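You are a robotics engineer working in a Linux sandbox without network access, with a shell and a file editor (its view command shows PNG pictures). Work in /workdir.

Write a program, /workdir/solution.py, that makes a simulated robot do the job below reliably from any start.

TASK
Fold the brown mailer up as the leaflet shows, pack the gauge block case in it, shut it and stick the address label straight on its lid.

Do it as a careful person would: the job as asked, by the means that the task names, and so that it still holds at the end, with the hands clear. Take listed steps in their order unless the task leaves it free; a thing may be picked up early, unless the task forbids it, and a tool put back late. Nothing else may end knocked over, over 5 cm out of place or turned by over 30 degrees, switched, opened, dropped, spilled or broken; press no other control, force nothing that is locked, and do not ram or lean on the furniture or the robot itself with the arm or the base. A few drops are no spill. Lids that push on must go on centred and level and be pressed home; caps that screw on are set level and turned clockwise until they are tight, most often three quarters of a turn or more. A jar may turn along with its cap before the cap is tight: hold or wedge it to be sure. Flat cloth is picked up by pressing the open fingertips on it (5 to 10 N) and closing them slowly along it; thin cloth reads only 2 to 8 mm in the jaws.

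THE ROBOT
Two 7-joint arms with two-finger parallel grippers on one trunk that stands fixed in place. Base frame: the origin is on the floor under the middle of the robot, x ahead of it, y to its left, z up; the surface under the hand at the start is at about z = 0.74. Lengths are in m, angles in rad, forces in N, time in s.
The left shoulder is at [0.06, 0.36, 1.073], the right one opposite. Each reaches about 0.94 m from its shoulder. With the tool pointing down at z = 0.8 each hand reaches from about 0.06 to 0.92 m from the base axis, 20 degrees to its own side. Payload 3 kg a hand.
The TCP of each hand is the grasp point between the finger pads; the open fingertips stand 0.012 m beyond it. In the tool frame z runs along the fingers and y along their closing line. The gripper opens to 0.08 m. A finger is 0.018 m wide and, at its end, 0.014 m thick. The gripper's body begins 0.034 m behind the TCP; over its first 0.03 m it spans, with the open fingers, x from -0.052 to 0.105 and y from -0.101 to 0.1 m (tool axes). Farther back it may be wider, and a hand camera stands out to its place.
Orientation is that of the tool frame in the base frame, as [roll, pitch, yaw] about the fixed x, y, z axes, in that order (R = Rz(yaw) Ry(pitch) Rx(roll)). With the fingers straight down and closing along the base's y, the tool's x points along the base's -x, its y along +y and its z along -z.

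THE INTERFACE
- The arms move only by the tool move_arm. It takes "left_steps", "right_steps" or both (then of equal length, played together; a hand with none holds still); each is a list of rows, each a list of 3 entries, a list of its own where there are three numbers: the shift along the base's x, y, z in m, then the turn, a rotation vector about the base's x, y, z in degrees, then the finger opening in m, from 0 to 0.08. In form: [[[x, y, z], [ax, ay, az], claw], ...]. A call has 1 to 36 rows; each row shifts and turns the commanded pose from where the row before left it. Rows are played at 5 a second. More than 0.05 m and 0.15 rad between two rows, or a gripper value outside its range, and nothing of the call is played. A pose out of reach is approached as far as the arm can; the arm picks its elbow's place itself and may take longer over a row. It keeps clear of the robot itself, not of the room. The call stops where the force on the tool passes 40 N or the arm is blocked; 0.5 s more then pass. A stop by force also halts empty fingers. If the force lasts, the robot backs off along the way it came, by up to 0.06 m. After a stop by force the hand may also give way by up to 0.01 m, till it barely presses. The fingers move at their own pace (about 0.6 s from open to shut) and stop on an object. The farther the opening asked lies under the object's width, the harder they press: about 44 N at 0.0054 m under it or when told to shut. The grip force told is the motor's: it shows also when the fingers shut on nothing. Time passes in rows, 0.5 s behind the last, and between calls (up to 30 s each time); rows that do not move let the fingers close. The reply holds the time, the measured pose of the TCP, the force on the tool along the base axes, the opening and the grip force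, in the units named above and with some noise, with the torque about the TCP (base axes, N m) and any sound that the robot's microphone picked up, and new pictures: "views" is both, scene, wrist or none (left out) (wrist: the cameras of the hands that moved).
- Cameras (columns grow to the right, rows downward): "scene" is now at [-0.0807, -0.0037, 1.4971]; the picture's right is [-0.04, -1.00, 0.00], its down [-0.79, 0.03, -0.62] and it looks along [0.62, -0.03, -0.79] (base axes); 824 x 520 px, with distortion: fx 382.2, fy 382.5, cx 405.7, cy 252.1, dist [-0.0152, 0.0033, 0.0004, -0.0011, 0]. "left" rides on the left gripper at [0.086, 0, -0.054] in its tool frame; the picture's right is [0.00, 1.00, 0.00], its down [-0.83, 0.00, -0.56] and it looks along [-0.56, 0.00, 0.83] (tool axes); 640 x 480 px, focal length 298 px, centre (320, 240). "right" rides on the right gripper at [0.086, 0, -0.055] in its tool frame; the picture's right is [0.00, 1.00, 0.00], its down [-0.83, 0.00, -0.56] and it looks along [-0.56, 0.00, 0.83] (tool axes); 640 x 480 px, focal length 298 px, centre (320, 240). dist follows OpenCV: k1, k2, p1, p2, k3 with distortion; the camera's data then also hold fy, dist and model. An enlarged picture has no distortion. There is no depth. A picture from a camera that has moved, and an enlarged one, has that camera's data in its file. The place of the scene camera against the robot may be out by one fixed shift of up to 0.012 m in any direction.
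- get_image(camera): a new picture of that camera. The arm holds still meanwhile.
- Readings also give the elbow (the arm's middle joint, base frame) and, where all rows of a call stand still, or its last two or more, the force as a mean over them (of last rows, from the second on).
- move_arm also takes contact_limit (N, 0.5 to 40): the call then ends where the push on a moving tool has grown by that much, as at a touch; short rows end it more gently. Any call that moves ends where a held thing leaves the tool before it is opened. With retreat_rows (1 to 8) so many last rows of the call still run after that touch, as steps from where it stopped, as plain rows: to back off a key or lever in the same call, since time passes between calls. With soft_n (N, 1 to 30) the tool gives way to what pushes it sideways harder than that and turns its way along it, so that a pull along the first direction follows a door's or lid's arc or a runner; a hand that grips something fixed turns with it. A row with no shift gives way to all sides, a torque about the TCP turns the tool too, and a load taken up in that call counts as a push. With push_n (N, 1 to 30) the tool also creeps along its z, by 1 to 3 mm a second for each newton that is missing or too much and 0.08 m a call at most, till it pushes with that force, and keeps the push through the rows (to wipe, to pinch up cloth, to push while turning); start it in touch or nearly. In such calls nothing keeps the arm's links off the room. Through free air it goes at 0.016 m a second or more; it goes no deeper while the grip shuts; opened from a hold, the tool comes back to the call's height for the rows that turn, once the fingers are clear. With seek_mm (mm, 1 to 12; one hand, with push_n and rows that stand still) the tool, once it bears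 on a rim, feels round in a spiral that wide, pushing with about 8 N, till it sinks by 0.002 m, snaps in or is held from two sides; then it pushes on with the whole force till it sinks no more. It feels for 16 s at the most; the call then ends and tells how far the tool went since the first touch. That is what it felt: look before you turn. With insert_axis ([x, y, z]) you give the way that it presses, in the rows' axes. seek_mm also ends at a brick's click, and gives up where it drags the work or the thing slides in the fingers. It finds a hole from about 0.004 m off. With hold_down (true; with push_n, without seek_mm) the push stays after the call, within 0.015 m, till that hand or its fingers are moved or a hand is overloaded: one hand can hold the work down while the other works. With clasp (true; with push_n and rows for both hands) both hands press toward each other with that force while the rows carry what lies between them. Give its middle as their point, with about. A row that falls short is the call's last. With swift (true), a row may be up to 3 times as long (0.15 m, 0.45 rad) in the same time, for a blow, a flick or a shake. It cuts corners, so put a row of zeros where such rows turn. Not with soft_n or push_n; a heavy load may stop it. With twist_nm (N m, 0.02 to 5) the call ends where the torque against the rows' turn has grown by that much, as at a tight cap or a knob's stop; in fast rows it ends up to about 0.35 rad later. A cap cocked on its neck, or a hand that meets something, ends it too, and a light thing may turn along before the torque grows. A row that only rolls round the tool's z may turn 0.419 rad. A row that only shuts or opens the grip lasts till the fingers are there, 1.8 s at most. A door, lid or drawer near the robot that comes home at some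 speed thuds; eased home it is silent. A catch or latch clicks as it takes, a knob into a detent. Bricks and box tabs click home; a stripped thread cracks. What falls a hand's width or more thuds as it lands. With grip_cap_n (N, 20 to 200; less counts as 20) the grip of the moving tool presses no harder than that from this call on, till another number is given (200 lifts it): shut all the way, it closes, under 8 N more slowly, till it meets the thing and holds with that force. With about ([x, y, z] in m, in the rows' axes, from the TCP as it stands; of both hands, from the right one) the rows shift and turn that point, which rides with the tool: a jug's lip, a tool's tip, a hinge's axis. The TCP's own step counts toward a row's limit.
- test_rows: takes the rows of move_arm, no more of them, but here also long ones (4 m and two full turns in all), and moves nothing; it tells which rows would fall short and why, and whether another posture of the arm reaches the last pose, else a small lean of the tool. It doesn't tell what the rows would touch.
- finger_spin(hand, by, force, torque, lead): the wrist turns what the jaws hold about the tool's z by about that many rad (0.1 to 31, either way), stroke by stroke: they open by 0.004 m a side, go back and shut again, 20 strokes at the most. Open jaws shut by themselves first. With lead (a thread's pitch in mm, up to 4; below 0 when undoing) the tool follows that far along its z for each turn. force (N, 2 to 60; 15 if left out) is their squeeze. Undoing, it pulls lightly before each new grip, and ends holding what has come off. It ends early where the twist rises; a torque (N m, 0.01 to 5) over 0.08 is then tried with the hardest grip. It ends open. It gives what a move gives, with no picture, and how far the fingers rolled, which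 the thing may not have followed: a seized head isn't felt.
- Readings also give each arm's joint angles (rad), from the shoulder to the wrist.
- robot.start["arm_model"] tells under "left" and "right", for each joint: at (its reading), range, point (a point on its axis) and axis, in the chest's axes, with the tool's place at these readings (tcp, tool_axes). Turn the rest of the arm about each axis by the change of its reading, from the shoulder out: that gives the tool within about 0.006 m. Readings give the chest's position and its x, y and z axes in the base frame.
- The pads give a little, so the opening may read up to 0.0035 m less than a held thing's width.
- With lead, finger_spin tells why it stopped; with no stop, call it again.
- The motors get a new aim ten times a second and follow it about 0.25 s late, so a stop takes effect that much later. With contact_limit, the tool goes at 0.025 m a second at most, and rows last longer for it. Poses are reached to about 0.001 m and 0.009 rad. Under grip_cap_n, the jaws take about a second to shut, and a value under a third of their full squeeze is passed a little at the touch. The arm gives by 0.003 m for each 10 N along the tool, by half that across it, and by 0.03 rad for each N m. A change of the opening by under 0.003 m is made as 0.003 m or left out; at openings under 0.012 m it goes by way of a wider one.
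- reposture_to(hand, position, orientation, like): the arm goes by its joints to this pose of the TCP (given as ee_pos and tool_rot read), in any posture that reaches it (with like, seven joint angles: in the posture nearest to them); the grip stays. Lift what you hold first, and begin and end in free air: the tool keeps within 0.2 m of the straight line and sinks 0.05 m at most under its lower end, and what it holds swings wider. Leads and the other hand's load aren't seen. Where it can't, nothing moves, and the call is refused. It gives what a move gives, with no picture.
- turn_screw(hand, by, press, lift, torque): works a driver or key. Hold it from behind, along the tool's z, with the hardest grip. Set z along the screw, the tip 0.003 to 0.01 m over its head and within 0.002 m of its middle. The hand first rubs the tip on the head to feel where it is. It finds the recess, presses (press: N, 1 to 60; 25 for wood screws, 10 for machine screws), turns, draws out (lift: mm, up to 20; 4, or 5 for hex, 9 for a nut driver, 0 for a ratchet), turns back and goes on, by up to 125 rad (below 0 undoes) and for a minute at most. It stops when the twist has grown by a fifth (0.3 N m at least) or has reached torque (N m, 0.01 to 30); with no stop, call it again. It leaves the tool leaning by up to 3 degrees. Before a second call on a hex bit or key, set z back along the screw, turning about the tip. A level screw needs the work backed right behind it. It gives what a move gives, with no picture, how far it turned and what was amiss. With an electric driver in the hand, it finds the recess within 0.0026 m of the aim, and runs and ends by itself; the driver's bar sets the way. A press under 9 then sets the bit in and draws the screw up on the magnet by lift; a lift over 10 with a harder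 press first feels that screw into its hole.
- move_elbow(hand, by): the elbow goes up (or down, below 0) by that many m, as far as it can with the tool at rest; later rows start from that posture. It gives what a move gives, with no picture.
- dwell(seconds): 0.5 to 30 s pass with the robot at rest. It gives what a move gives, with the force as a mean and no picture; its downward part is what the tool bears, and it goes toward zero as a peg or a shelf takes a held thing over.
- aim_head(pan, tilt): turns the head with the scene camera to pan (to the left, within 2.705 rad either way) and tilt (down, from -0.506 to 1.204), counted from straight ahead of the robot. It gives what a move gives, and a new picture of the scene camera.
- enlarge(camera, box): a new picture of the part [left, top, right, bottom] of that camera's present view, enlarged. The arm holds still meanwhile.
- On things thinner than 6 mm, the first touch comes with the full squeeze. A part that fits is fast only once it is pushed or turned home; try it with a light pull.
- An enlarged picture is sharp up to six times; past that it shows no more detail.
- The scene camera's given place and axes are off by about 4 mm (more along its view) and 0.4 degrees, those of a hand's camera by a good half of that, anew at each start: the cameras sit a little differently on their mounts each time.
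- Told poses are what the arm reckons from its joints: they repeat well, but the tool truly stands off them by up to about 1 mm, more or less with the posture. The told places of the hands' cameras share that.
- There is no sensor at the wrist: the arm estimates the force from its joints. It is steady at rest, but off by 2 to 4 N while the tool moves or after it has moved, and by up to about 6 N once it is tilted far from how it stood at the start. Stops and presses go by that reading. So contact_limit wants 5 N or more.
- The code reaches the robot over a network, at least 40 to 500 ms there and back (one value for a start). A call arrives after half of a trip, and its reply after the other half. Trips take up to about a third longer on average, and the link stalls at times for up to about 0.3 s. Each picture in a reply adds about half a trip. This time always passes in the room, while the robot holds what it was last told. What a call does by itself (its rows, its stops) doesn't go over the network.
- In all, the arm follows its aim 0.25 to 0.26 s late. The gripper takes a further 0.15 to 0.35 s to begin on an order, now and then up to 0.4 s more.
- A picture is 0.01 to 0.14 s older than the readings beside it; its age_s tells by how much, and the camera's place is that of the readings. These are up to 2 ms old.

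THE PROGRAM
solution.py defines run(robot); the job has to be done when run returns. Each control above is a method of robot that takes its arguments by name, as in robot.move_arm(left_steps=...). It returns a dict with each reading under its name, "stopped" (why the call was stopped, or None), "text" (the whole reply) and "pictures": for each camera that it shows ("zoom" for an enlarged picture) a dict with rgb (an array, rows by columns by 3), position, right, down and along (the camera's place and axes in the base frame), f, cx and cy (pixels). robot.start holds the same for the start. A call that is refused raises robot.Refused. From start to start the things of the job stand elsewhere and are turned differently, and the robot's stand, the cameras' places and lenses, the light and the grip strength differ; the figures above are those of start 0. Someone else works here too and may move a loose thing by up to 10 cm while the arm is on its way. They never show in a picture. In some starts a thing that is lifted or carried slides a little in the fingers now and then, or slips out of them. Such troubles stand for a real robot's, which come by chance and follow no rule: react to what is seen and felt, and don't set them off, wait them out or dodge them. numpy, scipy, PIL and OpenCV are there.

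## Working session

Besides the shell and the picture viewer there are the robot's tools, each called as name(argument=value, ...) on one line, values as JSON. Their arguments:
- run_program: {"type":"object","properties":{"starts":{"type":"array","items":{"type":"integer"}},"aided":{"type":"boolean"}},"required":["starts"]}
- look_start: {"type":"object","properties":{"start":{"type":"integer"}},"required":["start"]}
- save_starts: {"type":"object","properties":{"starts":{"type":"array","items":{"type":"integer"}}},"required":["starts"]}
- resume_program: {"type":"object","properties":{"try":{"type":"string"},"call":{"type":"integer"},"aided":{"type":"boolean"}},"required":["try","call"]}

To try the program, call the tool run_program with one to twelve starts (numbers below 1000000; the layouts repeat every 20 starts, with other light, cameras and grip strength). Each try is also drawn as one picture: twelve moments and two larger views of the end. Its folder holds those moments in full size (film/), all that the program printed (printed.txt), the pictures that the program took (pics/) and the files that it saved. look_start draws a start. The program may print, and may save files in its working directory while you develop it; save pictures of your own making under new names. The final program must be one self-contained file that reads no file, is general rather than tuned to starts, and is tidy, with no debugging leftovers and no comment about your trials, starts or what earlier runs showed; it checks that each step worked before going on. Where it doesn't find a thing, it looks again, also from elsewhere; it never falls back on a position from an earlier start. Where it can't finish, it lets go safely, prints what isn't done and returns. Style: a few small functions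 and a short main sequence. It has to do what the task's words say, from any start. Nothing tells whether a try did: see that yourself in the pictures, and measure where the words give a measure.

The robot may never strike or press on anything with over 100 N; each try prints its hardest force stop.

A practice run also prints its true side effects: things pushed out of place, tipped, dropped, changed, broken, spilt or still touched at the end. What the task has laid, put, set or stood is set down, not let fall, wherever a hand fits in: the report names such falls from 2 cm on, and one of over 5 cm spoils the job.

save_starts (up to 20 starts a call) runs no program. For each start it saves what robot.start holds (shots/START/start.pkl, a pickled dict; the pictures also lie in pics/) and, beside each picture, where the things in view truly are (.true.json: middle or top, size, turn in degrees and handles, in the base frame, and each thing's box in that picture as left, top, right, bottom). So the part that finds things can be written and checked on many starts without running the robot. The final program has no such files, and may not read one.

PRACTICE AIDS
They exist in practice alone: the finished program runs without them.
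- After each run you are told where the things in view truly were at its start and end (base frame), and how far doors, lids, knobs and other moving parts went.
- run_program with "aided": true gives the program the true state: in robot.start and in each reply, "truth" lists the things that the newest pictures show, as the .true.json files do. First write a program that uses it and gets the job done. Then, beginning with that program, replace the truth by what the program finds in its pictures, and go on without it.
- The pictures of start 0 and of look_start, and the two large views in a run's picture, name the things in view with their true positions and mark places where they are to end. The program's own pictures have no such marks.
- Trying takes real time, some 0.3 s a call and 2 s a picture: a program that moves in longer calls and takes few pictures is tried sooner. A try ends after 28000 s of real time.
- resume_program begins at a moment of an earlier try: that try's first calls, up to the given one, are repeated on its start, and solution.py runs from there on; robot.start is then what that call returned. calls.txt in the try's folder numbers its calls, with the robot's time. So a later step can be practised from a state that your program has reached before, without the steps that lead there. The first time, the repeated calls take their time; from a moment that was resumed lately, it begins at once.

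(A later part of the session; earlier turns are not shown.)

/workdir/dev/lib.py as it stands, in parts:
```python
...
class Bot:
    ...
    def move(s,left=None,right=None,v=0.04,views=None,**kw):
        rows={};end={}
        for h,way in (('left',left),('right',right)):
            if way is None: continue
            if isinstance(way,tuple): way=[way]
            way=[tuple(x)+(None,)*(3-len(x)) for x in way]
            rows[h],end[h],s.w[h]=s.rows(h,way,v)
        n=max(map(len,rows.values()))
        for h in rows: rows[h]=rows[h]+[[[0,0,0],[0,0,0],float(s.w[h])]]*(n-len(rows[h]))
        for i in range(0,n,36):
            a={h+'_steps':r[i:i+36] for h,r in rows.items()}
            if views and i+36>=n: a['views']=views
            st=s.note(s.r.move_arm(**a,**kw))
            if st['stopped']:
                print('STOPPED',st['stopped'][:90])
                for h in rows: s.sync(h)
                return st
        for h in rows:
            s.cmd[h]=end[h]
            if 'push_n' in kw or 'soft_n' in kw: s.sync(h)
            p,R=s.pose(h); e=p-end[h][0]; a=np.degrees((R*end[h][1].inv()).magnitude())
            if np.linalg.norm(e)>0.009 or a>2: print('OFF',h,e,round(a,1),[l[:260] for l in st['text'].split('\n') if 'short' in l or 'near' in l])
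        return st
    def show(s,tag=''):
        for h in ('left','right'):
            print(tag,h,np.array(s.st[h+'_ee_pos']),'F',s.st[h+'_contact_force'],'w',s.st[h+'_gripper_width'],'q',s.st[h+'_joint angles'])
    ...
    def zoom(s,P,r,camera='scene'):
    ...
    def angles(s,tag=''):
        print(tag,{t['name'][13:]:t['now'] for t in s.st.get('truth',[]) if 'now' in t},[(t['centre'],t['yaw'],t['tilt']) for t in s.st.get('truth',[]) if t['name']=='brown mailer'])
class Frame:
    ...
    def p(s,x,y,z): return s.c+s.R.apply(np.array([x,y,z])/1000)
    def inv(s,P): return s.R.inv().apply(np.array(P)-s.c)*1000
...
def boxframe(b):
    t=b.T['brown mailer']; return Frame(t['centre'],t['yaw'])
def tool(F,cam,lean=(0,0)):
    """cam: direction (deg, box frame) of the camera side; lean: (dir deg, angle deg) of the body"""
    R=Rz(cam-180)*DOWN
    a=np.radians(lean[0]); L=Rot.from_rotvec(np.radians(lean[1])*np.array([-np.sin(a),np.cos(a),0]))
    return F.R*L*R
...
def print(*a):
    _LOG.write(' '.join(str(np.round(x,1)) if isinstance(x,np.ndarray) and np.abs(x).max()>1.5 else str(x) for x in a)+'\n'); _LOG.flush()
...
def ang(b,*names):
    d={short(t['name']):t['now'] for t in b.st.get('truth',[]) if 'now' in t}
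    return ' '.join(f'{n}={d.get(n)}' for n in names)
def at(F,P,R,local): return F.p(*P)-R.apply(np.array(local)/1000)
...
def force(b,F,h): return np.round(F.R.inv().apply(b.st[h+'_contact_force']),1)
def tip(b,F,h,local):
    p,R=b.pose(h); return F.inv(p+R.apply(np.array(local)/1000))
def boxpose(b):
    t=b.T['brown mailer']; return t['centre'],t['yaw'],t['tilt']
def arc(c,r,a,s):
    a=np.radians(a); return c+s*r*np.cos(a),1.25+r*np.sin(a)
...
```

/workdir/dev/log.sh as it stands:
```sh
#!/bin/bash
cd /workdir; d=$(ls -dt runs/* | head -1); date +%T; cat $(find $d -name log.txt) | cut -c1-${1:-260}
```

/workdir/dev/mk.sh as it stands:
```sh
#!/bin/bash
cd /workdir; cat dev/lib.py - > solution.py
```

run_program(starts=[0], aided=true)

```text
start 0: the program ran to its end; ended at 65 s after 35 calls; force stops 1, the hardest at 40 N; side effects: mailer is still touched; picture: runs/017_start0/film.png
truly, at the start (base frame, m): brown mailer middle [0.465, -0.039, 0.741], turned -104.0 degrees; gauge block case middle [0.558, -0.265, 0.752], turned -106.0 degrees; brown mailer inside top [0.469, -0.04, 0.743], turned -104.0 degrees; address label middle [0.559, 0.198, 0.815], turned -59.0 degrees; label feeder middle [0.596, 0.221, 0.777], turned -59.0 degrees; brown mailer left inner wall middle [0.506, 0.124, 0.741], turned to 0.0 degrees (shut 90.0, open 0.0); brown mailer right wall top middle [0.43, -0.176, 0.741], turned to 0.0 degrees (shut 90.0, open 0.0); brown mailer right inner wall middle [0.424, -0.202, 0.741], turned to 0.0 degrees (shut 90.0, open 0.0); brown mailer right back ear middle [0.512, -0.162, 0.741], turned to 0.0 degrees (shut 90.0, open 0.0); brown mailer left wall top middle [0.499, 0.097, 0.741], turned to 0.0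 degrees (shut 90.0, open 0.0); brown mailer right outer wall middle [0.437, -0.149, 0.741], turned to -0.0 degrees (shut 90.0, open 0.0); brown mailer left outer wall middle [0.492, 0.07, 0.741], turned to -0.0 degrees (shut 90.0, open 0.0); small round plug gauge middle [0.48, -0.407, 0.786], turned -90.0 degrees; brown mailer right lid wing middle [0.591, -0.169, 0.741], turned to 0.0 degrees (shut 90.0, open 0.0); brown mailer left back ear middle [0.564, 0.046, 0.741], turned to 0.0 degrees (shut 90.0, open 0.0); brown mailer right front ear middle [0.365, -0.125, 0.741], turned to -0.0 degrees (shut 90.0, open 0.0)
truly, at the end (base frame, m): brown mailer middle [0.474, -0.039, 0.741], turned -105.0 degrees; gauge block case middle [0.558, -0.265, 0.752], turned -106.0 degrees; brown mailer inside top [0.478, -0.04, 0.743], turned -105.0 degrees; address label middle [0.559, 0.198, 0.815], turned -59.0 degrees; brown mailer front wall middle [0.4, -0.02, 0.742], turned to 0.2 degrees (shut 90.0, open 0.0); brown mailer back wall middle [0.549, -0.059, 0.742], turned to 0.0 degrees (shut 90.0, open 0.0); brown mailer left front ear middle [0.429, 0.084, 0.742], turned to 0.0 degrees (shut 90.0, open 0.0); brown mailer left outer wall middle [0.503, 0.07, 0.742], turned to 0.0 degrees (shut 90.0, open 0.0); brown mailer right outer wall middle [0.445, -0.149, 0.742], turned to 0.0 degrees (shut 90.0, open 0.0); brown mailer left back ear middle [0.575, 0.045, 0.742], turned to 0.0 degrees (shut 90.0, open 0.0); brown mailer right back ear middle [0.52, -0.163, 0.742], turned to 0.0 degrees (shut 90.0, open 0.0); brown mailer lid middle [0.621, -0.078, 0.742], turned to -0.0 degrees (shut 90.0, open 0.0); brown mailer right front ear middle [0.373, -0.124, 0.742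], turned to 0.0 degrees (shut 90.0, open 0.0); brown mailer left wall top middle [0.51, 0.097, 0.742], turned to -0.0 degrees (shut 90.0, open 0.0); brown mailer right wall top middle [0.438, -0.175, 0.742], turned to -0.0 degrees (shut 90.0, open 0.0); brown mailer left lid wing middle [0.647, 0.013, 0.742], turned to -0.0 degrees (shut 90.0, open 0.0)
truly, parts that move: brown mailer left inner wall turns from 90 (shut) to 0 (open) degrees: 0 at the start, 0 to 0 on the way, -0 at the end; brown mailer right wall top turns from 90 (shut) to 0 (open) degrees: 0 at the start, 0 to 0 on the way, -0 at the end; brown mailer right inner wall turns from 90 (shut) to 0 (open) degrees: 0 at the start, 0 to 0 on the way, 0 at the end; brown mailer right back ear turns from 90 (shut) to 0 (open) degrees: 0 at the start, 0 to 0 on the way, 0 at the end; brown mailer left wall top turns from 90 (shut) to 0 (open) degrees: 0 at the start, 0 to 0 on the way, -0 at the end; brown mailer right outer wall turns from 90 (shut) to 0 (open) degrees: -0 at the start, -0 to 0.1 on the way, 0 at the end; brown mailer left outer wall turns from 90 (shut) to 0 (open) degrees: -0 at the start, -0 to 0.1 on the way, 0 at the end; brown mailer right lid wing turns from 90 (shut) to 0 (open) degrees: 0 at the start, 0 to 0 on the way, 0 at the end
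```

```bash
cd /workdir; dev/log.sh 300
```

```text
13:22:07
hold L [-361.4 -156.8  309.9] f [-0.9  1.   1.1] R [-0.7 23.3 17.5] f [ 1.1 -4.9 17.6]
table 0.51802609541729 [-0.7  0.8  3.5]
STOPPED stopped in row 7 (right hand): the force on the tool passed its limit at 40 N (the reading
[-27.  -97.4   0.9] [-0.8 -0.1 -0.1] ([0.47, -0.04, 0.741], -104.0, 0)
12 FW=0.2 [-28.5 -92.7   9.2] [-0.8  0.1  1.1] [-2.8 -0.7 -1.6] ([0.473, -0.04, 0.742], -105.0, 0)
24 FW=0.2 [-28.5 -89.8  16.7] [-0.6  0.   1.4] [-2.6 -1.2 -1.8] ([0.473, -0.04, 0.741], -105.0, 0)
40 FW=0.2 [-28.6 -84.6  26.3] [1.3 0.1 0.5] [-2.2 -1.1 -1. ] ([0.474, -0.039, 0.742], -105.0, 0)
56 FW=0.2 [-28.3 -76.   33.4] [ 0.8 -0.2  1.1] [-2.2 -1.1 -1. ] ([0.474, -0.039, 0.742], -105.0, 0)
72 FW=0.2 [-28.6 -65.8  38.1] [-0.4 -0.1 -0.5] [-2.1 -1.  -0.9] ([0.474, -0.039, 0.742], -105.0, 0)
88 FW=0.2 [-28.6 -55.6  40. ] [ 0.6 -0.6  0.7] [-2.1 -1.  -1. ] ([0.474, -0.039, 0.742], -105.0, 0)
100 FW=0.2 [-28.7 -46.5  39.8] [-0.4 -1.1  0.9] [-2.2 -1.1 -1. ] ([0.474, -0.039, 0.742], -105.0, 0)
70 FW=0.2 [-27.9 -67.3  38. ] [-0.3  1.1  1.1] [-2.1 -0.9 -1. ] ([0.474, -0.039, 0.741], -105.0, 0)
rest FW=0.2
-80 22 FW=0.2 [-28.4 -81.9  21.5] [-0.5  0.1  0.5] ([0.474, -0.039, 0.741], -105.0, 0)
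-70 30 FW=0.2 [-28.5 -71.3  29.3] [-0.3 -0.9 -0.5] ([0.474, -0.039, 0.741], -105.0, 0)
-60 34 FW=0.2 [-29.  -61.8  33.7] [-0.3 -0.8  0.3] ([0.474, -0.039, 0.741], -105.0, 0)
-50 36 FW=0.2 [-28.6 -52.   35.6] [-1.3  0.1  1.1] ([0.474, -0.039, 0.741], -105.0, 0)
-60 36 FW=0.2 [-28.6 -61.4  36. ] [-0.4  0.9 -0.2] ([0.474, -0.039, 0.741], -105.0, 0)
-75 36 FW=0.2 [-28.7 -77.3  35.2] [-0.7 -0.1  0.8] ([0.474, -0.039, 0.742], -105.0, 0)
-50 36 FW=0.2 [-28.4 -51.3  35. ] [ 0.3 -0.4  2.6] ([0.474, -0.039, 0.741], -105.0, 0)
-42 35 FW=0.2 [-28.9 -43.4  34.4] [ 0.  -0.9  1.1] ([0.474, -0.039, 0.741], -105.0, 0)
-36 34 FW=0.2 [-28.9 -37.1  32.9] [ 0.1 -2.4  1.1] ([0.474, -0.039, 0.741], -105.0, 0)
-50 36 FW=0.2 [-28.3 -51.1  35.6] [-0.9  1.   0.7] ([0.474, -0.039, 0.741], -105.0, 0)
-60 36 FW=0.2 [-28.5 -61.3  34.8] [-1.3  0.8  1.4] ([0.474, -0.039, 0.741], -105.0, 0)
-34 33 FW=0.2 [-28.3 -35.2  33. ] [-0.7  0.7  1.1] ([0.474, -0.039, 0.741], -105.0, 0)
-30 32 FW=0.2 [-28.6 -31.5  31.8] [-1.7 -0.7  0.4] ([0.474, -0.039, 0.741], -105.0, 0)
-50 36 FW=0.2 [-29.  -50.9  36.1] [0.  1.1 0.6] ([0.474, -0.039, 0.742], -105.0, 0)
-62 36 FW=0.2 [-28.3 -63.7  36.2] [-0.8  0.7  1.2] ([0.474, -0.039, 0.741], -105.0, 0)
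 BW=0 FW=0 LBE=0 LFE=0 LLW=-0 LOW=0 LWT=-0 L=-0 RBE=0 RFE=0 ROW=0 RWT=-0 ([0.474, -0.039, 0.741], -105.0, 0)
 left [0.3972 0.0071 0.7832] F [0.9, 0.6, 1.2] w 0.0 q [1.609, 0.62, -0.81, 2.538, -0.632, -0.248, 1.375]
 right [ 0.491  -0.0438  0.758 ] F [-0.7, 2.0, 0.1] w 0.08 q [0.229, 0.691, 0.325, 1.981, 0.148, 0.843, -2.492]
```

```bash
cd /workdir; cat >> dev/lib.py <<'E'
def hold(b,F,h,x,y,R,w,lean=(0,0),z=2.5,depth=8,over=60):
    """lean: force wanted on the card (box frame)"""
    xs=9*np.sign(-R.apply([1,0,0])[2]) if abs(R.apply([1,0,0])[2])>0.01 else 0
    P=lambda k:at(F,(x,y,z+k),R,(xs,0,12))
    b.move(**{h:[(P(over),R,w),(P(3),)]}); b.move(**{h:(P(1.5),)},v=0.001); f0=force(b,F,h)
    b.move(**{h:(P(-depth*.6),)},v=0.001); f=force(b,F,h)-f0
    d=0.35*(np.array(lean)+f[:2]/.6)
    b.move(**{h:(P(-depth)+F.d(*d,0)/1000,)},v=0.001); print('hold',f0,f,force(b,F,h)-f0)
E
dev/mk.sh <<'E'
def run(robot):
    b=Bot(robot); F=boxframe(b)
    b.move(left=((0.40,0.35,1.05),))
    H,Pu='right','left'
    hold(b,F,H,0,25,tool(F,90,(90,27)),0.08,(0,-5))
    R=tool(F,270); T=(-9,0,12); X=-28
    P=lambda y,z,lean=0:(at(F,(X,y,z),tool(F,270,(270,lean)),T),tool(F,270,(270,lean)),0.0)
    mv=lambda way,**k:b.move(**{Pu:way},**k)
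    mv([P(-108,120),P(-108,3)])
    mv(P(-108,-1.),v=0.001); z0=tip(b,F,Pu,T)[2]; print('table',z0,force(b,F,Pu))
    mv(P(-106,z0+.2),v=0.001)
    b.zoom(F.p(0,-70,20),0.12,Pu)
    for y in (-102,-100,-98,-96,-94):
        mv(P(y,z0+.2),v=0.002); print(tip(b,F,Pu,T),force(b,F,Pu),force(b,F,H),boxpose(b))
    for A in ((3,6,9,12),(15,18,21,24),(28,32,36,40),(44,48,52,56),(60,64,68,72),(76,80,84,88),(92,96,100),(96,90,85,80,75,70)):
        mv([P(*np.add(arc(-52.5,42,a,-1),(0,z0-1)),min(25,max(0,a-6))) for a in A]); print(A[-1],ang(b,'FW'),tip(b,F,Pu,T),force(b,F,Pu),force(b,F,H),boxpose(b))
    b.zoom(F.p(0,-70,20),0.12,Pu)
    mv([P(-85,55,25),P(-105,40,25)],v=0.005); print('rest',ang(b,'FW'))
    mv(P(-100,20,25))
    for y,z in ((-80,22),(-70,30),(-60,34),(-50,36),(-60,36),(-75,36),(-50,36),(-42,35),(-36,34),(-50,36),(-60,36),(-34,33),(-30,32),(-50,36),(-62,36)):
        if float(ang(b,'FW')[3:])<5: break
        mv(P(y,z,25),v=0.004); print(y,z,ang(b,'FW'),tip(b,F,Pu,T),force(b,F,Pu),boxpose(b))
    b.zoom(F.p(0,-30,0),0.15); b.angles(); b.show()
E
```

```text
(no output)
```

run_program(starts=[0], aided=true)

```text
start 0: the program ran to its end; ended at 46 s after 26 calls; force stops 1, the hardest at 40 N; side effects: mailer is still touched; picture: runs/018_start0/film.png
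truly, at the start (base frame, m): brown mailer middle [0.465, -0.039, 0.741], turned -104.0 degrees; gauge block case middle [0.558, -0.265, 0.752], turned -106.0 degrees; brown mailer inside top [0.469, -0.04, 0.743], turned -104.0 degrees; address label middle [0.559, 0.198, 0.815], turned -59.0 degrees; label feeder middle [0.596, 0.221, 0.777], turned -59.0 degrees; brown mailer left inner wall middle [0.506, 0.124, 0.741], turned to 0.0 degrees (shut 90.0, open 0.0); brown mailer right wall top middle [0.43, -0.176, 0.741], turned to 0.0 degrees (shut 90.0, open 0.0); brown mailer right inner wall middle [0.424, -0.202, 0.741], turned to 0.0 degrees (shut 90.0, open 0.0); brown mailer right back ear middle [0.512, -0.162, 0.741], turned to 0.0 degrees (shut 90.0, open 0.0); brown mailer left wall top middle [0.499, 0.097, 0.741], turned to 0.0 degrees (shut 90.0, open 0.0); brown mailer right outer wall middle [0.437, -0.149, 0.741], turned to -0.0 degrees (shut 90.0, open 0.0); brown mailer left outer wall middle [0.492, 0.07, 0.741], turned to -0.0 degrees (shut 90.0, open 0.0); small round plug gauge middle [0.48, -0.407, 0.786], turned -90.0 degrees; brown mailer right lid wing middle [0.591, -0.169, 0.741], turned to 0.0 degrees (shut 90.0, open 0.0); brown mailer left back ear middle [0.564, 0.046, 0.741], turned to 0.0 degrees (shut 90.0, open 0.0); brown mailer right front ear middle [0.365, -0.125, 0.741], turned to -0.0 degrees (shut 90.0, open 0.0)
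truly, at the end (base frame, m): brown mailer middle [0.473, -0.04, 0.741], turned -105.0 degrees; gauge block case middle [0.558, -0.265, 0.752], turned -106.0 degrees; brown mailer inside top [0.477, -0.041, 0.743], turned -105.0 degrees; address label middle [0.559, 0.198, 0.815], turned -59.0 degrees; brown mailer front wall middle [0.399, -0.021, 0.742], turned to 0.2 degrees (shut 90.0, open 0.0); brown mailer back wall middle [0.548, -0.06, 0.741], turned to 0.0 degrees (shut 90.0, open 0.0); brown mailer left front ear middle [0.427, 0.083, 0.742], turned to 0.0 degrees (shut 90.0, open 0.0); brown mailer left outer wall middle [0.502, 0.069, 0.742], turned to 0.0 degrees (shut 90.0, open 0.0); brown mailer right outer wall middle [0.444, -0.15, 0.742], turned to 0.0 degrees (shut 90.0, open 0.0); brown mailer left back ear middle [0.574, 0.044, 0.742], turned to 0.0 degrees (shut 90.0, open 0.0); brown mailer right back ear middle [0.519, -0.164, 0.742], turned to 0.0 degrees (shut 90.0, open 0.0); brown mailer lid middle [0.62, -0.079, 0.742], turned to 0.0 degrees (shut 90.0, open 0.0); brown mailer left wall top middle [0.509, 0.096, 0.742], turned to -0.0 degrees (shut 90.0, open 0.0); brown mailer right front ear middle [0.372, -0.125, 0.742], turned to 0.0 degrees (shut 90.0, open 0.0); brown mailer right wall top middle [0.437, -0.177, 0.742], turned to -0.0 degrees (shut 90.0, open 0.0); brown mailer left lid wing middle [0.646, 0.012, 0.742], turned to -0.0 degrees (shut 90.0, open 0.0)
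truly, parts that move: brown mailer left inner wall turns from 90 (shut) to 0 (open) degrees: 0 at the start, 0 to 0 on the way, -0 at the end; brown mailer right wall top turns from 90 (shut) to 0 (open) degrees: 0 at the start, 0 to 0 on the way, -0 at the end; brown mailer right inner wall turns from 90 (shut) to 0 (open) degrees: 0 at the start, 0 to 0 on the way, 0 at the end; brown mailer right back ear turns from 90 (shut) to 0 (open) degrees: 0 at the start, 0 to 0 on the way, 0 at the end; brown mailer left wall top turns from 90 (shut) to 0 (open) degrees: 0 at the start, 0 to 0 on the way, -0 at the end; brown mailer right outer wall turns from 90 (shut) to 0 (open) degrees: -0 at the start, -0 to -0 on the way, 0 at the end; brown mailer left outer wall turns from 90 (shut) to 0 (open) degrees: -0 at the start, -0 to -0 on the way, 0 at the end; brown mailer right lid wing turns from 90 (shut) to 0 (open) degrees: 0 at the start, 0 to 0 on the way, 0 at the end
```

```bash
cd /workdir; dev/log.sh 300
```

```text
13:24:06
OFF right [0.0049 0.001  0.0085] 0.3 []
hold [-2.5 -0.1  1. ] [ 2.8 -3.1 11.5] [ 1.5  2.5 16.3]
STOPPED stopped in row 4 (left hand): the force on the tool passed its limit at 40 N (the readings
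table 0.6000403310932878 [-0.8 -0.3  1.5]
[ -28.9 -101.6    0.6] [-0.6  0.2  0.9] [-2.4 -0.5  2.1] ([0.465, -0.039, 0.741], -104.0, 0)
[-28.  -99.9   0.6] [-0.9  0.2  1. ] [-2.1  0.5  1.7] ([0.466, -0.04, 0.742], -104.0, 0)
[-28.5 -97.8   0.7] [-1.2 -0.5  1.2] [-2.3  0.1  1.5] ([0.468, -0.04, 0.742], -105.0, 0)
[-28.1 -95.6   0.7] [-0.6 -1.4  1.9] [-2.2  0.5  1.6] ([0.47, -0.041, 0.741], -105.0, 0)
[-28.3 -93.8   0.8] [-0.8 -0.8  2.4] [-2.  -0.1  1.7] ([0.472, -0.042, 0.741], -105.0, 0)
12 FW=0.2 [-27.7 -92.8   9.7] [0.7 1.6 0.3] [-2.8 -0.7  1.8] ([0.472, -0.041, 0.741], -105.0, 0)
24 FW=0.2 [-27.7 -91.1  18.3] [-0.4  1.1  0.9] [-2.2 -0.2  0.1] ([0.472, -0.041, 0.741], -105.0, 0)
40 FW=0.2 [-27.8 -84.2  28.3] [0.3 0.2 0.1] [-2.  -0.5  1.2] ([0.473, -0.041, 0.741], -105.0, 0)
56 FW=0.2 [-27.9 -75.5  35.8] [ 0.7  0.6 -1. ] [-2.6 -0.6  0.4] ([0.473, -0.041, 0.741], -105.0, 0)
72 FW=0.2 [-28.2 -65.4  40.4] [ 0.5 -0.9 -0.6] [-2.7 -0.4  0.4] ([0.473, -0.041, 0.741], -105.0, 0)
88 FW=0.2 [-27.8 -53.6  42.8] [ 0.5 -0.4  1.5] [-2.4 -0.5  0.7] ([0.473, -0.041, 0.741], -105.0, 0)
100 FW=0.2 [-28.5 -44.8  41.8] [0.3 0.3 1.4] [-2.7 -0.5  0.2] ([0.473, -0.041, 0.741], -105.0, 0)
70 FW=0.2 [-28.6 -66.8  40.2] [-0.4  1.3  0.4] [-2.9 -0.1 -0.4] ([0.473, -0.041, 0.741], -105.0, 0)
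rest FW=0.2
 BW=0 FW=0 LBE=0 LFE=0 LLW=-0 LOW=0 LWT=-0 L=0 RBE=0 RFE=0 ROW=0 RWT=-0 ([0.473, -0.04, 0.741], -105.0, 0)
 left [0.3622 0.0158 0.7664] F [-0.2, -0.2, 1.8] w 0.0 q [1.756, 0.709, -0.89, 2.594, -0.681, -0.337, 1.532]
 right [ 0.4877 -0.044   0.7582] F [0.3, 3.4, 0.5] w 0.08 q [0.23, 0.686, 0.326, 1.991, 0.152, 0.84, -2.496]
```

```bash
cd /workdir; sed -i 's/if np.linalg.norm(e)>0.009 or a>2/if np.linalg.norm(e)>0.012 or a>2/; s/for h in rows: s.sync(h)/for h in ("left","right"): s.sync(h)/' dev/lib.py; dev/mk.sh <<'E'
def run(robot):
    b=Bot(robot); F=boxframe(b)
    b.move(left=((0.40,0.35,1.05),))
    H,Pu='right','left'
    hold(b,F,H,0,25,tool(F,90,(90,27)),0.08,(0,-5),depth=9)
    R=tool(F,270); T=(-9,0,12); X=-28
    P=lambda y,z,lean=0:(at(F,(X,y,z),tool(F,270,(270,lean)),T),tool(F,270,(270,lean)),0.0)
    mv=lambda way,**k:b.move(**{Pu:way},**k)
    mv([P(-96,120),P(-96,6)])
    mv(P(-96,2.),v=0.0007); z0=tip(b,F,Pu,T)[2]-2.8; print('table',z0,force(b,F,Pu))
    mv([P(-96,6),P(-106,6),P(-106,3)]); mv(P(-106,z0+.4),v=0.0007)
    b.zoom(F.p(0,-70,20),0.12,Pu)
    for y in (-102,-100,-98,-96,-94):
        mv(P(y,z0+.4),v=0.002); print(tip(b,F,Pu,T),force(b,F,Pu),force(b,F,H),boxpose(b))
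    for A in ((3,6,9,12),(15,18,21,24),(28,32,36,40),(44,48,52,56),(60,64,68,72),(76,80,84,88),(92,96,100),(96,90,85,80,75,70)):
        mv([P(*np.add(arc(-52.5,42,a,-1),(0,z0-1)),min(25,max(0,a-6))) for a in A]); print(A[-1],ang(b,'FW'),tip(b,F,Pu,T),force(b,F,Pu),force(b,F,H),boxpose(b))
    b.zoom(F.p(0,-70,20),0.12,Pu)
    mv([P(-85,55,25),P(-105,40,25)],v=0.005); print('rest',ang(b,'FW'))
    mv(P(-100,20,25))
    for y,z in ((-80,22),(-70,30),(-60,34),(-50,36),(-60,36),(-75,36),(-50,36),(-42,35),(-36,34),(-50,36),(-60,36),(-34,33),(-30,32),(-50,36),(-62,36)):
        if float(ang(b,'FW')[3:])<5: break
        mv(P(y,z,25),v=0.004); print(y,z,ang(b,'FW'),tip(b,F,Pu,T),force(b,F,Pu),boxpose(b))
    b.zoom(F.p(0,-30,0),0.15); b.angles(); b.show()
E
```

```text
(no output)
```

run_program(starts=[0], aided=true)

```text
start 0: the program ran to its end; ended at 48 s after 27 calls; force stops 0; side effects: mailer is still touched; picture: runs/019_start0/film.png
truly, at the start (base frame, m): brown mailer middle [0.465, -0.039, 0.741], turned -104.0 degrees; gauge block case middle [0.558, -0.265, 0.752], turned -106.0 degrees; brown mailer inside top [0.469, -0.04, 0.743], turned -104.0 degrees; address label middle [0.559, 0.198, 0.815], turned -59.0 degrees; label feeder middle [0.596, 0.221, 0.777], turned -59.0 degrees; brown mailer left inner wall middle [0.506, 0.124, 0.741], turned to 0.0 degrees (shut 90.0, open 0.0); brown mailer right wall top middle [0.43, -0.176, 0.741], turned to 0.0 degrees (shut 90.0, open 0.0); brown mailer right inner wall middle [0.424, -0.202, 0.741], turned to 0.0 degrees (shut 90.0, open 0.0); brown mailer right back ear middle [0.512, -0.162, 0.741], turned to 0.0 degrees (shut 90.0, open 0.0); brown mailer left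 wall top middle [0.499, 0.097, 0.741], turned to 0.0 degrees (shut 90.0, open 0.0); brown mailer right outer wall middle [0.437, -0.149, 0.741], turned to -0.0 degrees (shut 90.0, open 0.0); brown mailer left outer wall middle [0.492, 0.07, 0.741], turned to -0.0 degrees (shut 90.0, open 0.0); small round plug gauge middle [0.48, -0.407, 0.786], turned -90.0 degrees; brown mailer right lid wing middle [0.591, -0.169, 0.741], turned to 0.0 degrees (shut 90.0, open 0.0); brown mailer left back ear middle [0.564, 0.046, 0.741], turned to 0.0 degrees (shut 90.0, open 0.0); brown mailer right front ear middle [0.365, -0.125, 0.741], turned to -0.0 degrees (shut 90.0, open 0.0)
truly, at the end (base frame, m): brown mailer middle [0.467, -0.04, 0.741], turned -105.0 degrees; gauge block case middle [0.558, -0.265, 0.752], turned -106.0 degrees; brown mailer inside top [0.471, -0.041, 0.743], turned -105.0 degrees; address label middle [0.559, 0.198, 0.815], turned -59.0 degrees; brown mailer front wall middle [0.393, -0.02, 0.742], turned to 0.2 degrees (shut 90.0, open 0.0); brown mailer back wall middle [0.542, -0.06, 0.742], turned to 0.1 degrees (shut 90.0, open 0.0); brown mailer left front ear middle [0.422, 0.083, 0.742], turned to 0.0 degrees (shut 90.0, open 0.0); brown mailer left outer wall middle [0.497, 0.069, 0.742], turned to 0.0 degrees (shut 90.0, open 0.0); brown mailer right outer wall middle [0.438, -0.149, 0.742], turned to 0.3 degrees (shut 90.0, open 0.0); brown mailer left back ear middle [0.568, 0.044, 0.742], turned to 0.0 degrees (shut 90.0, open 0.0); brown mailer right back ear middle [0.513, -0.163, 0.742], turned to 0.0 degrees (shut 90.0, open 0.0); brown mailer lid middle [0.615, -0.079, 0.742], turned to -0.1 degrees (shut 90.0, open 0.0);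 brown mailer left wall top middle [0.504, 0.096, 0.742], turned to -0.0 degrees (shut 90.0, open 0.0); brown mailer right front ear middle [0.367, -0.124, 0.742], turned to 0.0 degrees (shut 90.0, open 0.0); brown mailer right wall top middle [0.431, -0.176, 0.742], turned to -0.0 degrees (shut 90.0, open 0.0); brown mailer left lid wing middle [0.64, 0.012, 0.742], turned to -0.0 degrees (shut 90.0, open 0.0)
truly, parts that move: brown mailer left inner wall turns from 90 (shut) to 0 (open) degrees: 0 at the start, 0 to 0 on the way, -0 at the end; brown mailer right wall top turns from 90 (shut) to 0 (open) degrees: 0 at the start, 0 to 0 on the way, -0 at the end; brown mailer right inner wall turns from 90 (shut) to 0 (open) degrees: 0 at the start, 0 to 0 on the way, 0 at the end; brown mailer right back ear turns from 90 (shut) to 0 (open) degrees: 0 at the start, 0 to 0 on the way, 0 at the end; brown mailer left wall top turns from 90 (shut) to 0 (open) degrees: 0 at the start, 0 to 0 on the way, -0 at the end; brown mailer right outer wall turns from 90 (shut) to 0 (open) degrees: -0 at the start, -0 to 0.3 on the way, 0.3 at the end; brown mailer left outer wall turns from 90 (shut) to 0 (open) degrees: -0 at the start, -0 to -0 on the way, 0 at the end; brown mailer right lid wing turns from 90 (shut) to 0 (open) degrees: 0 at the start, 0 to 0 on the way, 0 at the end
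```

```bash
cd /workdir; dev/log.sh 300
```

```text
13:26:08
hold [-2.8 -0.2  1.1] [ 3.6 -3.8 14.1] [-0.2  1.9 18.5]
table 0.6361111230197807 [-1.5 -1.4  7.6]
[ -28.3 -102.4    0.8] [-1.1 -0.8  1.9] [-2.8  1.6 19.8] ([0.465, -0.039, 0.741], -104.0, 0)
[ -28.5 -101.5    0.5] [-0.9 -5.   3.7] [-3.   1.8 19.3] ([0.465, -0.039, 0.741], -104.0, 0)
[ -28.5 -101.4    0.5] [-2.2 -9.1  4. ] [-3.   1.9 19.1] ([0.465, -0.039, 0.741], -104.0, 0)
[ -28.5 -101.3    0.4] [ -1.6 -13.9   5.4] [-3.1  2.4 19. ] ([0.465, -0.039, 0.741], -104.0, 0)
[-28.5 -98.7   0.5] [ -4.1 -14.4   5.9] [-2.4  3.5 17.9] ([0.467, -0.04, 0.741], -105.0, 0)
12 FW=7.0 [-29.2 -97.5   7. ] [-3.1 -8.  -0.7] [-3.1  5.2 16.7] ([0.468, -0.04, 0.741], -105.0, 0)
24 FW=0.2 [-28.5 -90.2  17.3] [-0.8 -0.2  1.7] [-2.8  5.  16.7] ([0.469, -0.04, 0.741], -105.0, 0)
40 FW=0.2 [-27.8 -84.5  27.4] [ 0.2  1.1 -0.3] [-2.7  5.4 17. ] ([0.468, -0.04, 0.741], -105.0, 0)
56 FW=0.2 [-28.6 -76.1  35.1] [ 0.7  0.1 -0.2] [-2.   5.1 17.4] ([0.468, -0.04, 0.741], -105.0, 0)
72 FW=0.2 [-28.1 -65.7  39.9] [ 0.6 -0.9  1.1] [-2.   4.8 17.5] ([0.468, -0.04, 0.741], -105.0, 0)
88 FW=0.2 [-28.7 -54.6  42.5] [ 1.1 -0.   0.8] [-2.2  4.8 17.5] ([0.468, -0.04, 0.741], -105.0, 0)
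100 FW=0.2 [-28.8 -45.5  41.2] [-0.3  0.5  0.5] [-2.3  4.8 17.1] ([0.468, -0.04, 0.741], -105.0, 0)
70 FW=0.2 [-28.2 -66.4  39.6] [-0.2  1.3  0.6] [-1.7  4.5 18.4] ([0.468, -0.04, 0.741], -105.0, 0)
rest FW=0.2
 BW=0 FW=0 LBE=0 LFE=0 LLW=-0 LOW=0 LWT=-0 L=-0 RBE=0 RFE=0 ROW=0 RWT=-0 ([0.467, -0.04, 0.741], -105.0, 0)
 left [0.3617 0.0161 0.7664] F [0.2, 0.8, 1.6] w 0.0 q [1.744, 0.691, -0.859, 2.608, -0.585, -0.326, 1.436]
 right [ 0.4889 -0.0447  0.7576] F [4.9, 1.0, 17.1] w 0.08 q [0.23, 0.688, 0.323, 1.99, 0.152, 0.836, -2.496]
```

```bash
cd /workdir; dev/mk.sh <<'E'
def run(robot):
    b=Bot(robot); F=boxframe(b)
    b.move(left=((0.40,0.35,1.05),))
    H,Pu='right','left'
    hold(b,F,H,0,30,tool(F,90,(90,27)),0.08,(0,-8),depth=11)
    R=tool(F,270); T=(-9,0,12); X=-28
    P=lambda y,z,lean=0:(at(F,(X,y,z),tool(F,270,(270,lean)),T),tool(F,270,(270,lean)),0.0)
    mv=lambda way,**k:b.move(**{Pu:way},**k)
    z0=0.6
    mv([P(-106,120),P(-106,4)]); mv(P(-106,z0+.4),v=0.0007)
    b.zoom(F.p(0,-70,20),0.12,Pu)
    lg=lambda t:print(t,ang(b,'FW'),tip(b,F,Pu,T),force(b,F,Pu),boxpose(b))
    for top in (8,16,24,32):
        for y in (-103,-96):
            mv(P(y,z0+.4),v=0.002); lg(y)
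        for a in list(range(4,top+1,4))+list(range(top-4,-1,-4)):
            mv([P(*np.add(arc(-52.5,43.5,a,-1),(0,z0-.8)))],v=0.002); lg(a)
        mv(P(-106,z0+.4),v=0.002); lg('free')
E
```

```text
(no output)
```

run_program(starts=[0], aided=true)

```text
start 0: the program ran to its end; ended at 90 s after 60 calls; force stops 0; side effects: mailer is still touched; picture: runs/020_start0/film.png
truly, at the start (base frame, m): brown mailer middle [0.465, -0.039, 0.741], turned -104.0 degrees; gauge block case middle [0.558, -0.265, 0.752], turned -106.0 degrees; brown mailer inside top [0.469, -0.04, 0.743], turned -104.0 degrees; address label middle [0.559, 0.198, 0.815], turned -59.0 degrees; label feeder middle [0.596, 0.221, 0.777], turned -59.0 degrees; brown mailer left inner wall middle [0.506, 0.124, 0.741], turned to 0.0 degrees (shut 90.0, open 0.0); brown mailer right wall top middle [0.43, -0.176, 0.741], turned to 0.0 degrees (shut 90.0, open 0.0); brown mailer right inner wall middle [0.424, -0.202, 0.741], turned to 0.0 degrees (shut 90.0, open 0.0); brown mailer right back ear middle [0.512, -0.162, 0.741], turned to 0.0 degrees (shut 90.0, open 0.0); brown mailer left wall top middle [0.499, 0.097, 0.741], turned to 0.0 degrees (shut 90.0, open 0.0); brown mailer right outer wall middle [0.437, -0.149, 0.741], turned to -0.0 degrees (shut 90.0, open 0.0); brown mailer left outer wall middle [0.492, 0.07, 0.741], turned to -0.0 degrees (shut 90.0, open 0.0); small round plug gauge middle [0.48, -0.407, 0.786], turned -90.0 degrees; brown mailer right lid wing middle [0.591, -0.169, 0.741], turned to 0.0 degrees (shut 90.0, open 0.0); brown mailer left back ear middle [0.564, 0.046, 0.741], turned to 0.0 degrees (shut 90.0, open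 0.0); brown mailer right front ear middle [0.365, -0.125, 0.741], turned to -0.0 degrees (shut 90.0, open 0.0)
truly, at the end (base frame, m): brown mailer middle [0.465, -0.04, 0.741], turned -105.0 degrees; gauge block case middle [0.558, -0.265, 0.752], turned -106.0 degrees; brown mailer inside top [0.469, -0.041, 0.743], turned -105.0 degrees; address label middle [0.559, 0.198, 0.815], turned -59.0 degrees; brown mailer front wall middle [0.391, -0.021, 0.742], turned to 0.4 degrees (shut 90.0, open 0.0); brown mailer back wall middle [0.54, -0.06, 0.741], turned to 0.0 degrees (shut 90.0, open 0.0); brown mailer left front ear middle [0.419, 0.083, 0.742], turned to 0.0 degrees (shut 90.0, open 0.0); brown mailer left outer wall middle [0.494, 0.069, 0.741], turned to 0.0 degrees (shut 90.0, open 0.0); brown mailer right outer wall middle [0.436, -0.149, 0.741], turned to 0.0 degrees (shut 90.0, open 0.0); brown mailer left back ear middle [0.566, 0.044, 0.742], turned to 0.0 degrees (shut 90.0, open 0.0); brown mailer right back ear middle [0.51, -0.164, 0.742], turned to 0.0 degrees (shut 90.0, open 0.0); brown mailer lid middle [0.612, -0.079, 0.742], turned to -0.0 degrees (shut 90.0, open 0.0); brown mailer right front ear middle [0.364, -0.125, 0.742], turned to 0.0 degrees (shut 90.0, open 0.0); brown mailer left wall top middle [0.501, 0.096, 0.742], turned to -0.0 degrees (shut 90.0, open 0.0); brown mailer right wall top middle [0.429, -0.176, 0.742], turned to -0.0 degrees (shut 90.0, open 0.0); brown mailer left lid wing middle [0.638, 0.012, 0.742], turned to -0.0 degrees (shut 90.0, open 0.0)
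truly, parts that move: brown mailer left inner wall turns from 90 (shut) to 0 (open) degrees: 0 at the start, 0 to 0 on the way, 0 at the end; brown mailer right wall top turns from 90 (shut) to 0 (open) degrees: 0 at the start, 0 to 0 on the way, -0 at the end; brown mailer right inner wall turns from 90 (shut) to 0 (open) degrees: 0 at the start, 0 to 0 on the way, 0 at the end; brown mailer right back ear turns from 90 (shut) to 0 (open) degrees: 0 at the start, 0 to 0 on the way, 0 at the end; brown mailer left wall top turns from 90 (shut) to 0 (open) degrees: 0 at the start, 0 to 0 on the way, -0 at the end; brown mailer right outer wall turns from 90 (shut) to 0 (open) degrees: -0 at the start, -0 to -0 on the way, 0 at the end; brown mailer left outer wall turns from 90 (shut) to 0 (open) degrees: -0 at the start, -0 to -0 on the way, 0 at the end; brown mailer right lid wing turns from 90 (shut) to 0 (open) degrees: 0 at the start, 0 to 0 on the way, 0 at the end
```

```bash
cd /workdir; dev/log.sh 300
```

```text
13:29:34
OFF right [0.0046 0.0007 0.0111] 0.6 []
hold [-2.7  0.1  0.9] [ 4.6 -4.7 17.1] [-2.6  4.1 21.8]
-103 FW=-0.0 [ -27.6 -103.     0.4] [-0.9  0.6  1.5] ([0.465, -0.039, 0.741], -104.0, 0)
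-96 FW=-0.0 [ -27.9 -100.7    0.7] [ -1.1 -12.6   5.8] ([0.465, -0.039, 0.741], -104.0, 0)
4 FW=1.7 [ -28.2 -100.4    1.9] [ -0.7 -10.7   0.4] ([0.465, -0.04, 0.741], -104.0, 0)
8 FW=5.1 [ -28.3 -100.2    5. ] [  0.8 -11.    0. ] ([0.465, -0.04, 0.741], -105.0, 0)
4 FW=2.4 [ -28.4 -100.4    2.5] [ 0.3 -9.2  2.5] ([0.465, -0.04, 0.741], -105.0, 0)
0 FW=0.0 [ -28.4 -100.2    0.6] [ -0.9 -10.1   6.1] ([0.465, -0.04, 0.741], -105.0, 0)
free FW=0.1 [ -28.  -105.8    0.9] [0.  1.9 0.8] ([0.465, -0.04, 0.741], -104.0, 0)
-103 FW=0.1 [ -27.6 -102.4    0.8] [-1.   0.2  1. ] ([0.465, -0.04, 0.741], -104.0, 0)
-96 FW=-0.0 [ -27.8 -100.3    0.6] [ -0.8 -12.6   4.6] ([0.465, -0.04, 0.741], -104.0, 0)
4 FW=1.6 [ -28.1 -100.4    2. ] [  0.2 -11.1  -0.7] ([0.465, -0.04, 0.741], -104.0, 0)
8 FW=4.5 [ -28.2 -100.3    4.6] [ -0.3 -11.   -0.8] ([0.465, -0.04, 0.741], -105.0, 0)
12 FW=7.6 [-28.4 -99.6   7.4] [  0.2 -12.   -2.1] ([0.466, -0.04, 0.741], -105.0, 0)
16 FW=10.6 [-28.2 -99.   10.3] [ -2.2 -13.2  -1.8] ([0.466, -0.04, 0.741], -105.0, 0)
12 FW=7.8 [-28.1 -99.4   8. ] [ -0.6 -11.3   0.1] ([0.466, -0.04, 0.741], -105.0, 0)
8 FW=5.0 [-28.3 -99.7   5.4] [-1.6 -9.3  0.8] ([0.466, -0.04, 0.741], -105.0, 0)
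4 FW=1.6 [-28.1 -99.8   2.6] [-1.1 -9.3  0.9] ([0.466, -0.04, 0.741], -105.0, 0)
0 FW=-0.0 [-28.1 -99.8   1. ] [ -2.1 -10.8   7.1] ([0.466, -0.04, 0.741], -105.0, 0)
free FW=-0.0 [ -28.  -105.5    1. ] [-0.7  2.   1.4] ([0.465, -0.04, 0.741], -105.0, 0)
-103 FW=-0.0 [ -28.2 -102.9    1.1] [-0.7  0.6  1.1] ([0.465, -0.04, 0.741], -105.0, 0)
-96 FW=-0.0 [ -27.6 -100.3    0.8] [ -1.1 -12.9   5.3] ([0.465, -0.04, 0.741], -105.0, 0)
4 FW=1.6 [ -27.7 -100.     2.1] [  0.1 -11.    0.4] ([0.465, -0.04, 0.741], -105.0, 0)
8 FW=4.4 [-27.6 -99.8   4.5] [ -0.7 -10.5  -0.4] ([0.465, -0.04, 0.741], -105.0, 0)
12 FW=7.2 [-27.8 -99.5   6.8] [ -1.3 -12.5  -1.3] ([0.466, -0.04, 0.741], -105.0, 0)
16 FW=10.6 [-28.2 -98.7   9.9] [ -0.6 -12.3  -0.9] ([0.466, -0.04, 0.741], -105.0, 0)
20 FW=12.7 [-28.7 -98.2  12.7] [ -0.8 -12.    0.3] ([0.466, -0.04, 0.741], -105.0, 0)
24 FW=15.4 [-28.2 -97.1  15.8] [ -0.4 -13.   -0.8] ([0.466, -0.04, 0.742], -105.0, 0)
20 FW=0.1 [-27.9 -93.   15.7] [-1.   0.7  1.7] ([0.466, -0.04, 0.741], -105.0, 0)
16 FW=0.1 [-28.  -93.   13.1] [-1.1  1.1  0.8] ([0.466, -0.04, 0.741], -105.0, 0)
12 FW=0.1 [-27.6 -94.6   9.6] [-1.5  1.2  1.1] ([0.466, -0.04, 0.741], -105.0, 0)
8 FW=0.1 [-28.6 -95.1   6.3] [-1.6  1.7  2.7] ([0.466, -0.04, 0.741], -105.0, 0)
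4 FW=-0.0 [-27.7 -95.2   3.7] [-1.3  1.9  1.9] ([0.466, -0.04, 0.741], -105.0, 0)
0 FW=-0.0 [-27.7 -95.2   3.5] [-2.6 -0.   9.7] ([0.466, -0.04, 0.741], -105.0, 0)
free FW=-0.0 [ -27.5 -106.     0.4] [-1.5  0.7  1. ] ([0.465, -0.04, 0.741], -105.0, 0)
-103 FW=-0.0 [ -28.4 -102.4    0.9] [-0.4 -0.1  1. ] ([0.465, -0.04, 0.741], -105.0, 0)
-96 FW=-0.0 [ -27.5 -100.7    0.9] [ -1.6 -13.7   4.6] ([0.465, -0.04, 0.741], -105.0, 0)
4 FW=0.8 [ -28.  -100.1    1.7] [ -1.6 -12.2   0.2] ([0.465, -0.04, 0.741], -105.0, 0)
8 FW=4.3 [-28.1 -99.9   4.4] [ -1.7 -11.4  -0.7] ([0.465, -0.04, 0.741], -105.0, 0)
12 FW=8.1 [-28.2 -99.5   7.7] [ -1.5 -10.9  -0.7] ([0.466, -0.04, 0.741], -105.0, 0)
16 FW=10.4 [-28.6 -98.8   9.7] [ -1.4 -12.8  -0.9] ([0.466, -0.04, 0.741], -105.0, 0)
20 FW=13.5 [-28.4 -98.2  13. ] [ -3.  -13.5  -1.3] ([0.466, -0.04, 0.741], -105.0, 0)
24 FW=15.7 [-28.8 -97.1  15.5] [ -3.6 -15.2  -1.4] ([0.466, -0.04, 0.741], -105.0, 0)
28 FW=0.4 [-28.3 -89.3  20.9] [-0.3 -0.4  0.4] ([0.466, -0.04, 0.741], -105.0, 0)
32 FW=0.4 [-28.3 -88.5  23.4] [ 0.7 -0.6 -0.2] ([0.466, -0.04, 0.741], -105.0, 0)
28 FW=0.4 [-27.8 -89.8  21. ] [-0.5  0.2  0.9] ([0.466, -0.04, 0.741], -105.0, 0)
24 FW=0.4 [-28.8 -91.2  18.6] [-1.7  0.6  2. ] ([0.466, -0.04, 0.741], -105.0, 0)
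20 FW=0.5 [-28.3 -92.8  15.6] [-2.4  0.5  2.2] ([0.466, -0.04, 0.741], -105.0, 0)
16 FW=0.5 [-28.5 -92.7  12.8] [-1.1  0.8  1.1] ([0.466, -0.04, 0.741], -105.0, 0)
12 FW=0.5 [-28.  -94.1  10. ] [-0.8  0.6  1.3] ([0.466, -0.04, 0.741], -105.0, 0)
8 FW=0.5 [-28.3 -94.5   6.9] [-0.7  0.8  1.9] ([0.466, -0.04, 0.741], -105.0, 0)
4 FW=0.3 [-28.2 -95.2   3.5] [-1.2  0.7  1.7] ([0.466, -0.04, 0.741], -105.0, 0)
0 FW=-0.0 [-28.3 -95.    3.2] [-2.9 -1.6  9.1] ([0.466, -0.04, 0.741], -105.0, 0)
free FW=0.4 [ -28.2 -105.6    0.7] [-1.3  0.7  1.2] ([0.465, -0.04, 0.741], -105.0, 0)
```

```bash
cd /workdir; dev/mk.sh <<'E'
def run(robot):
    b=Bot(robot); F=boxframe(b)
    b.move(left=((0.40,0.35,1.05),))
    H,Pu='right','left'
    hold(b,F,H,10,30,tool(F,90,(90,27)),0.08,(0,-8),depth=11)
    R=tool(F,180); s=np.sign((F.R.inv()*R).apply([0,1,0])[1]); T=(0,13.8*s,12); X=-45
    P=lambda y,z,lean=0:(at(F,(X,y,z),R,T),R,0.0)
    mv=lambda way,**k:b.move(**{Pu:way},**k)
    z0=0.6
    mv([P(-106,120),P(-106,4)]); mv(P(-106,z0+.4),v=0.0007)
    b.zoom(F.p(0,-70,20),0.12,Pu)
    def lg(t):
        p=tip(b,F,Pu,T); a=float(ang(b,'FW')[3:]); print(t,a,p,'slip %.1f'%(p[2]-z0-49*np.sin(np.radians(a))),force(b,F,Pu),boxpose(b)); return a
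    for top in (16,32,48):
        for y in (-103,-96):
            mv(P(y,z0+.4),v=0.002); lg(y)
        for a in list(range(4,top+1,4))+list(range(top-8,-1,-8)):
            mv([P(*np.add(arc(-52.5,43.5,a,-1),(0,z0-.8)))],v=0.002)
            if lg(a)<1 and a>8: break
        mv([P(-106,max(4,F.inv(b.cmd[Pu][0])[2]-12))],v=0.002);mv(P(-106,z0+.4),v=0.002); lg('free')
E
```

```text
(no output)
```

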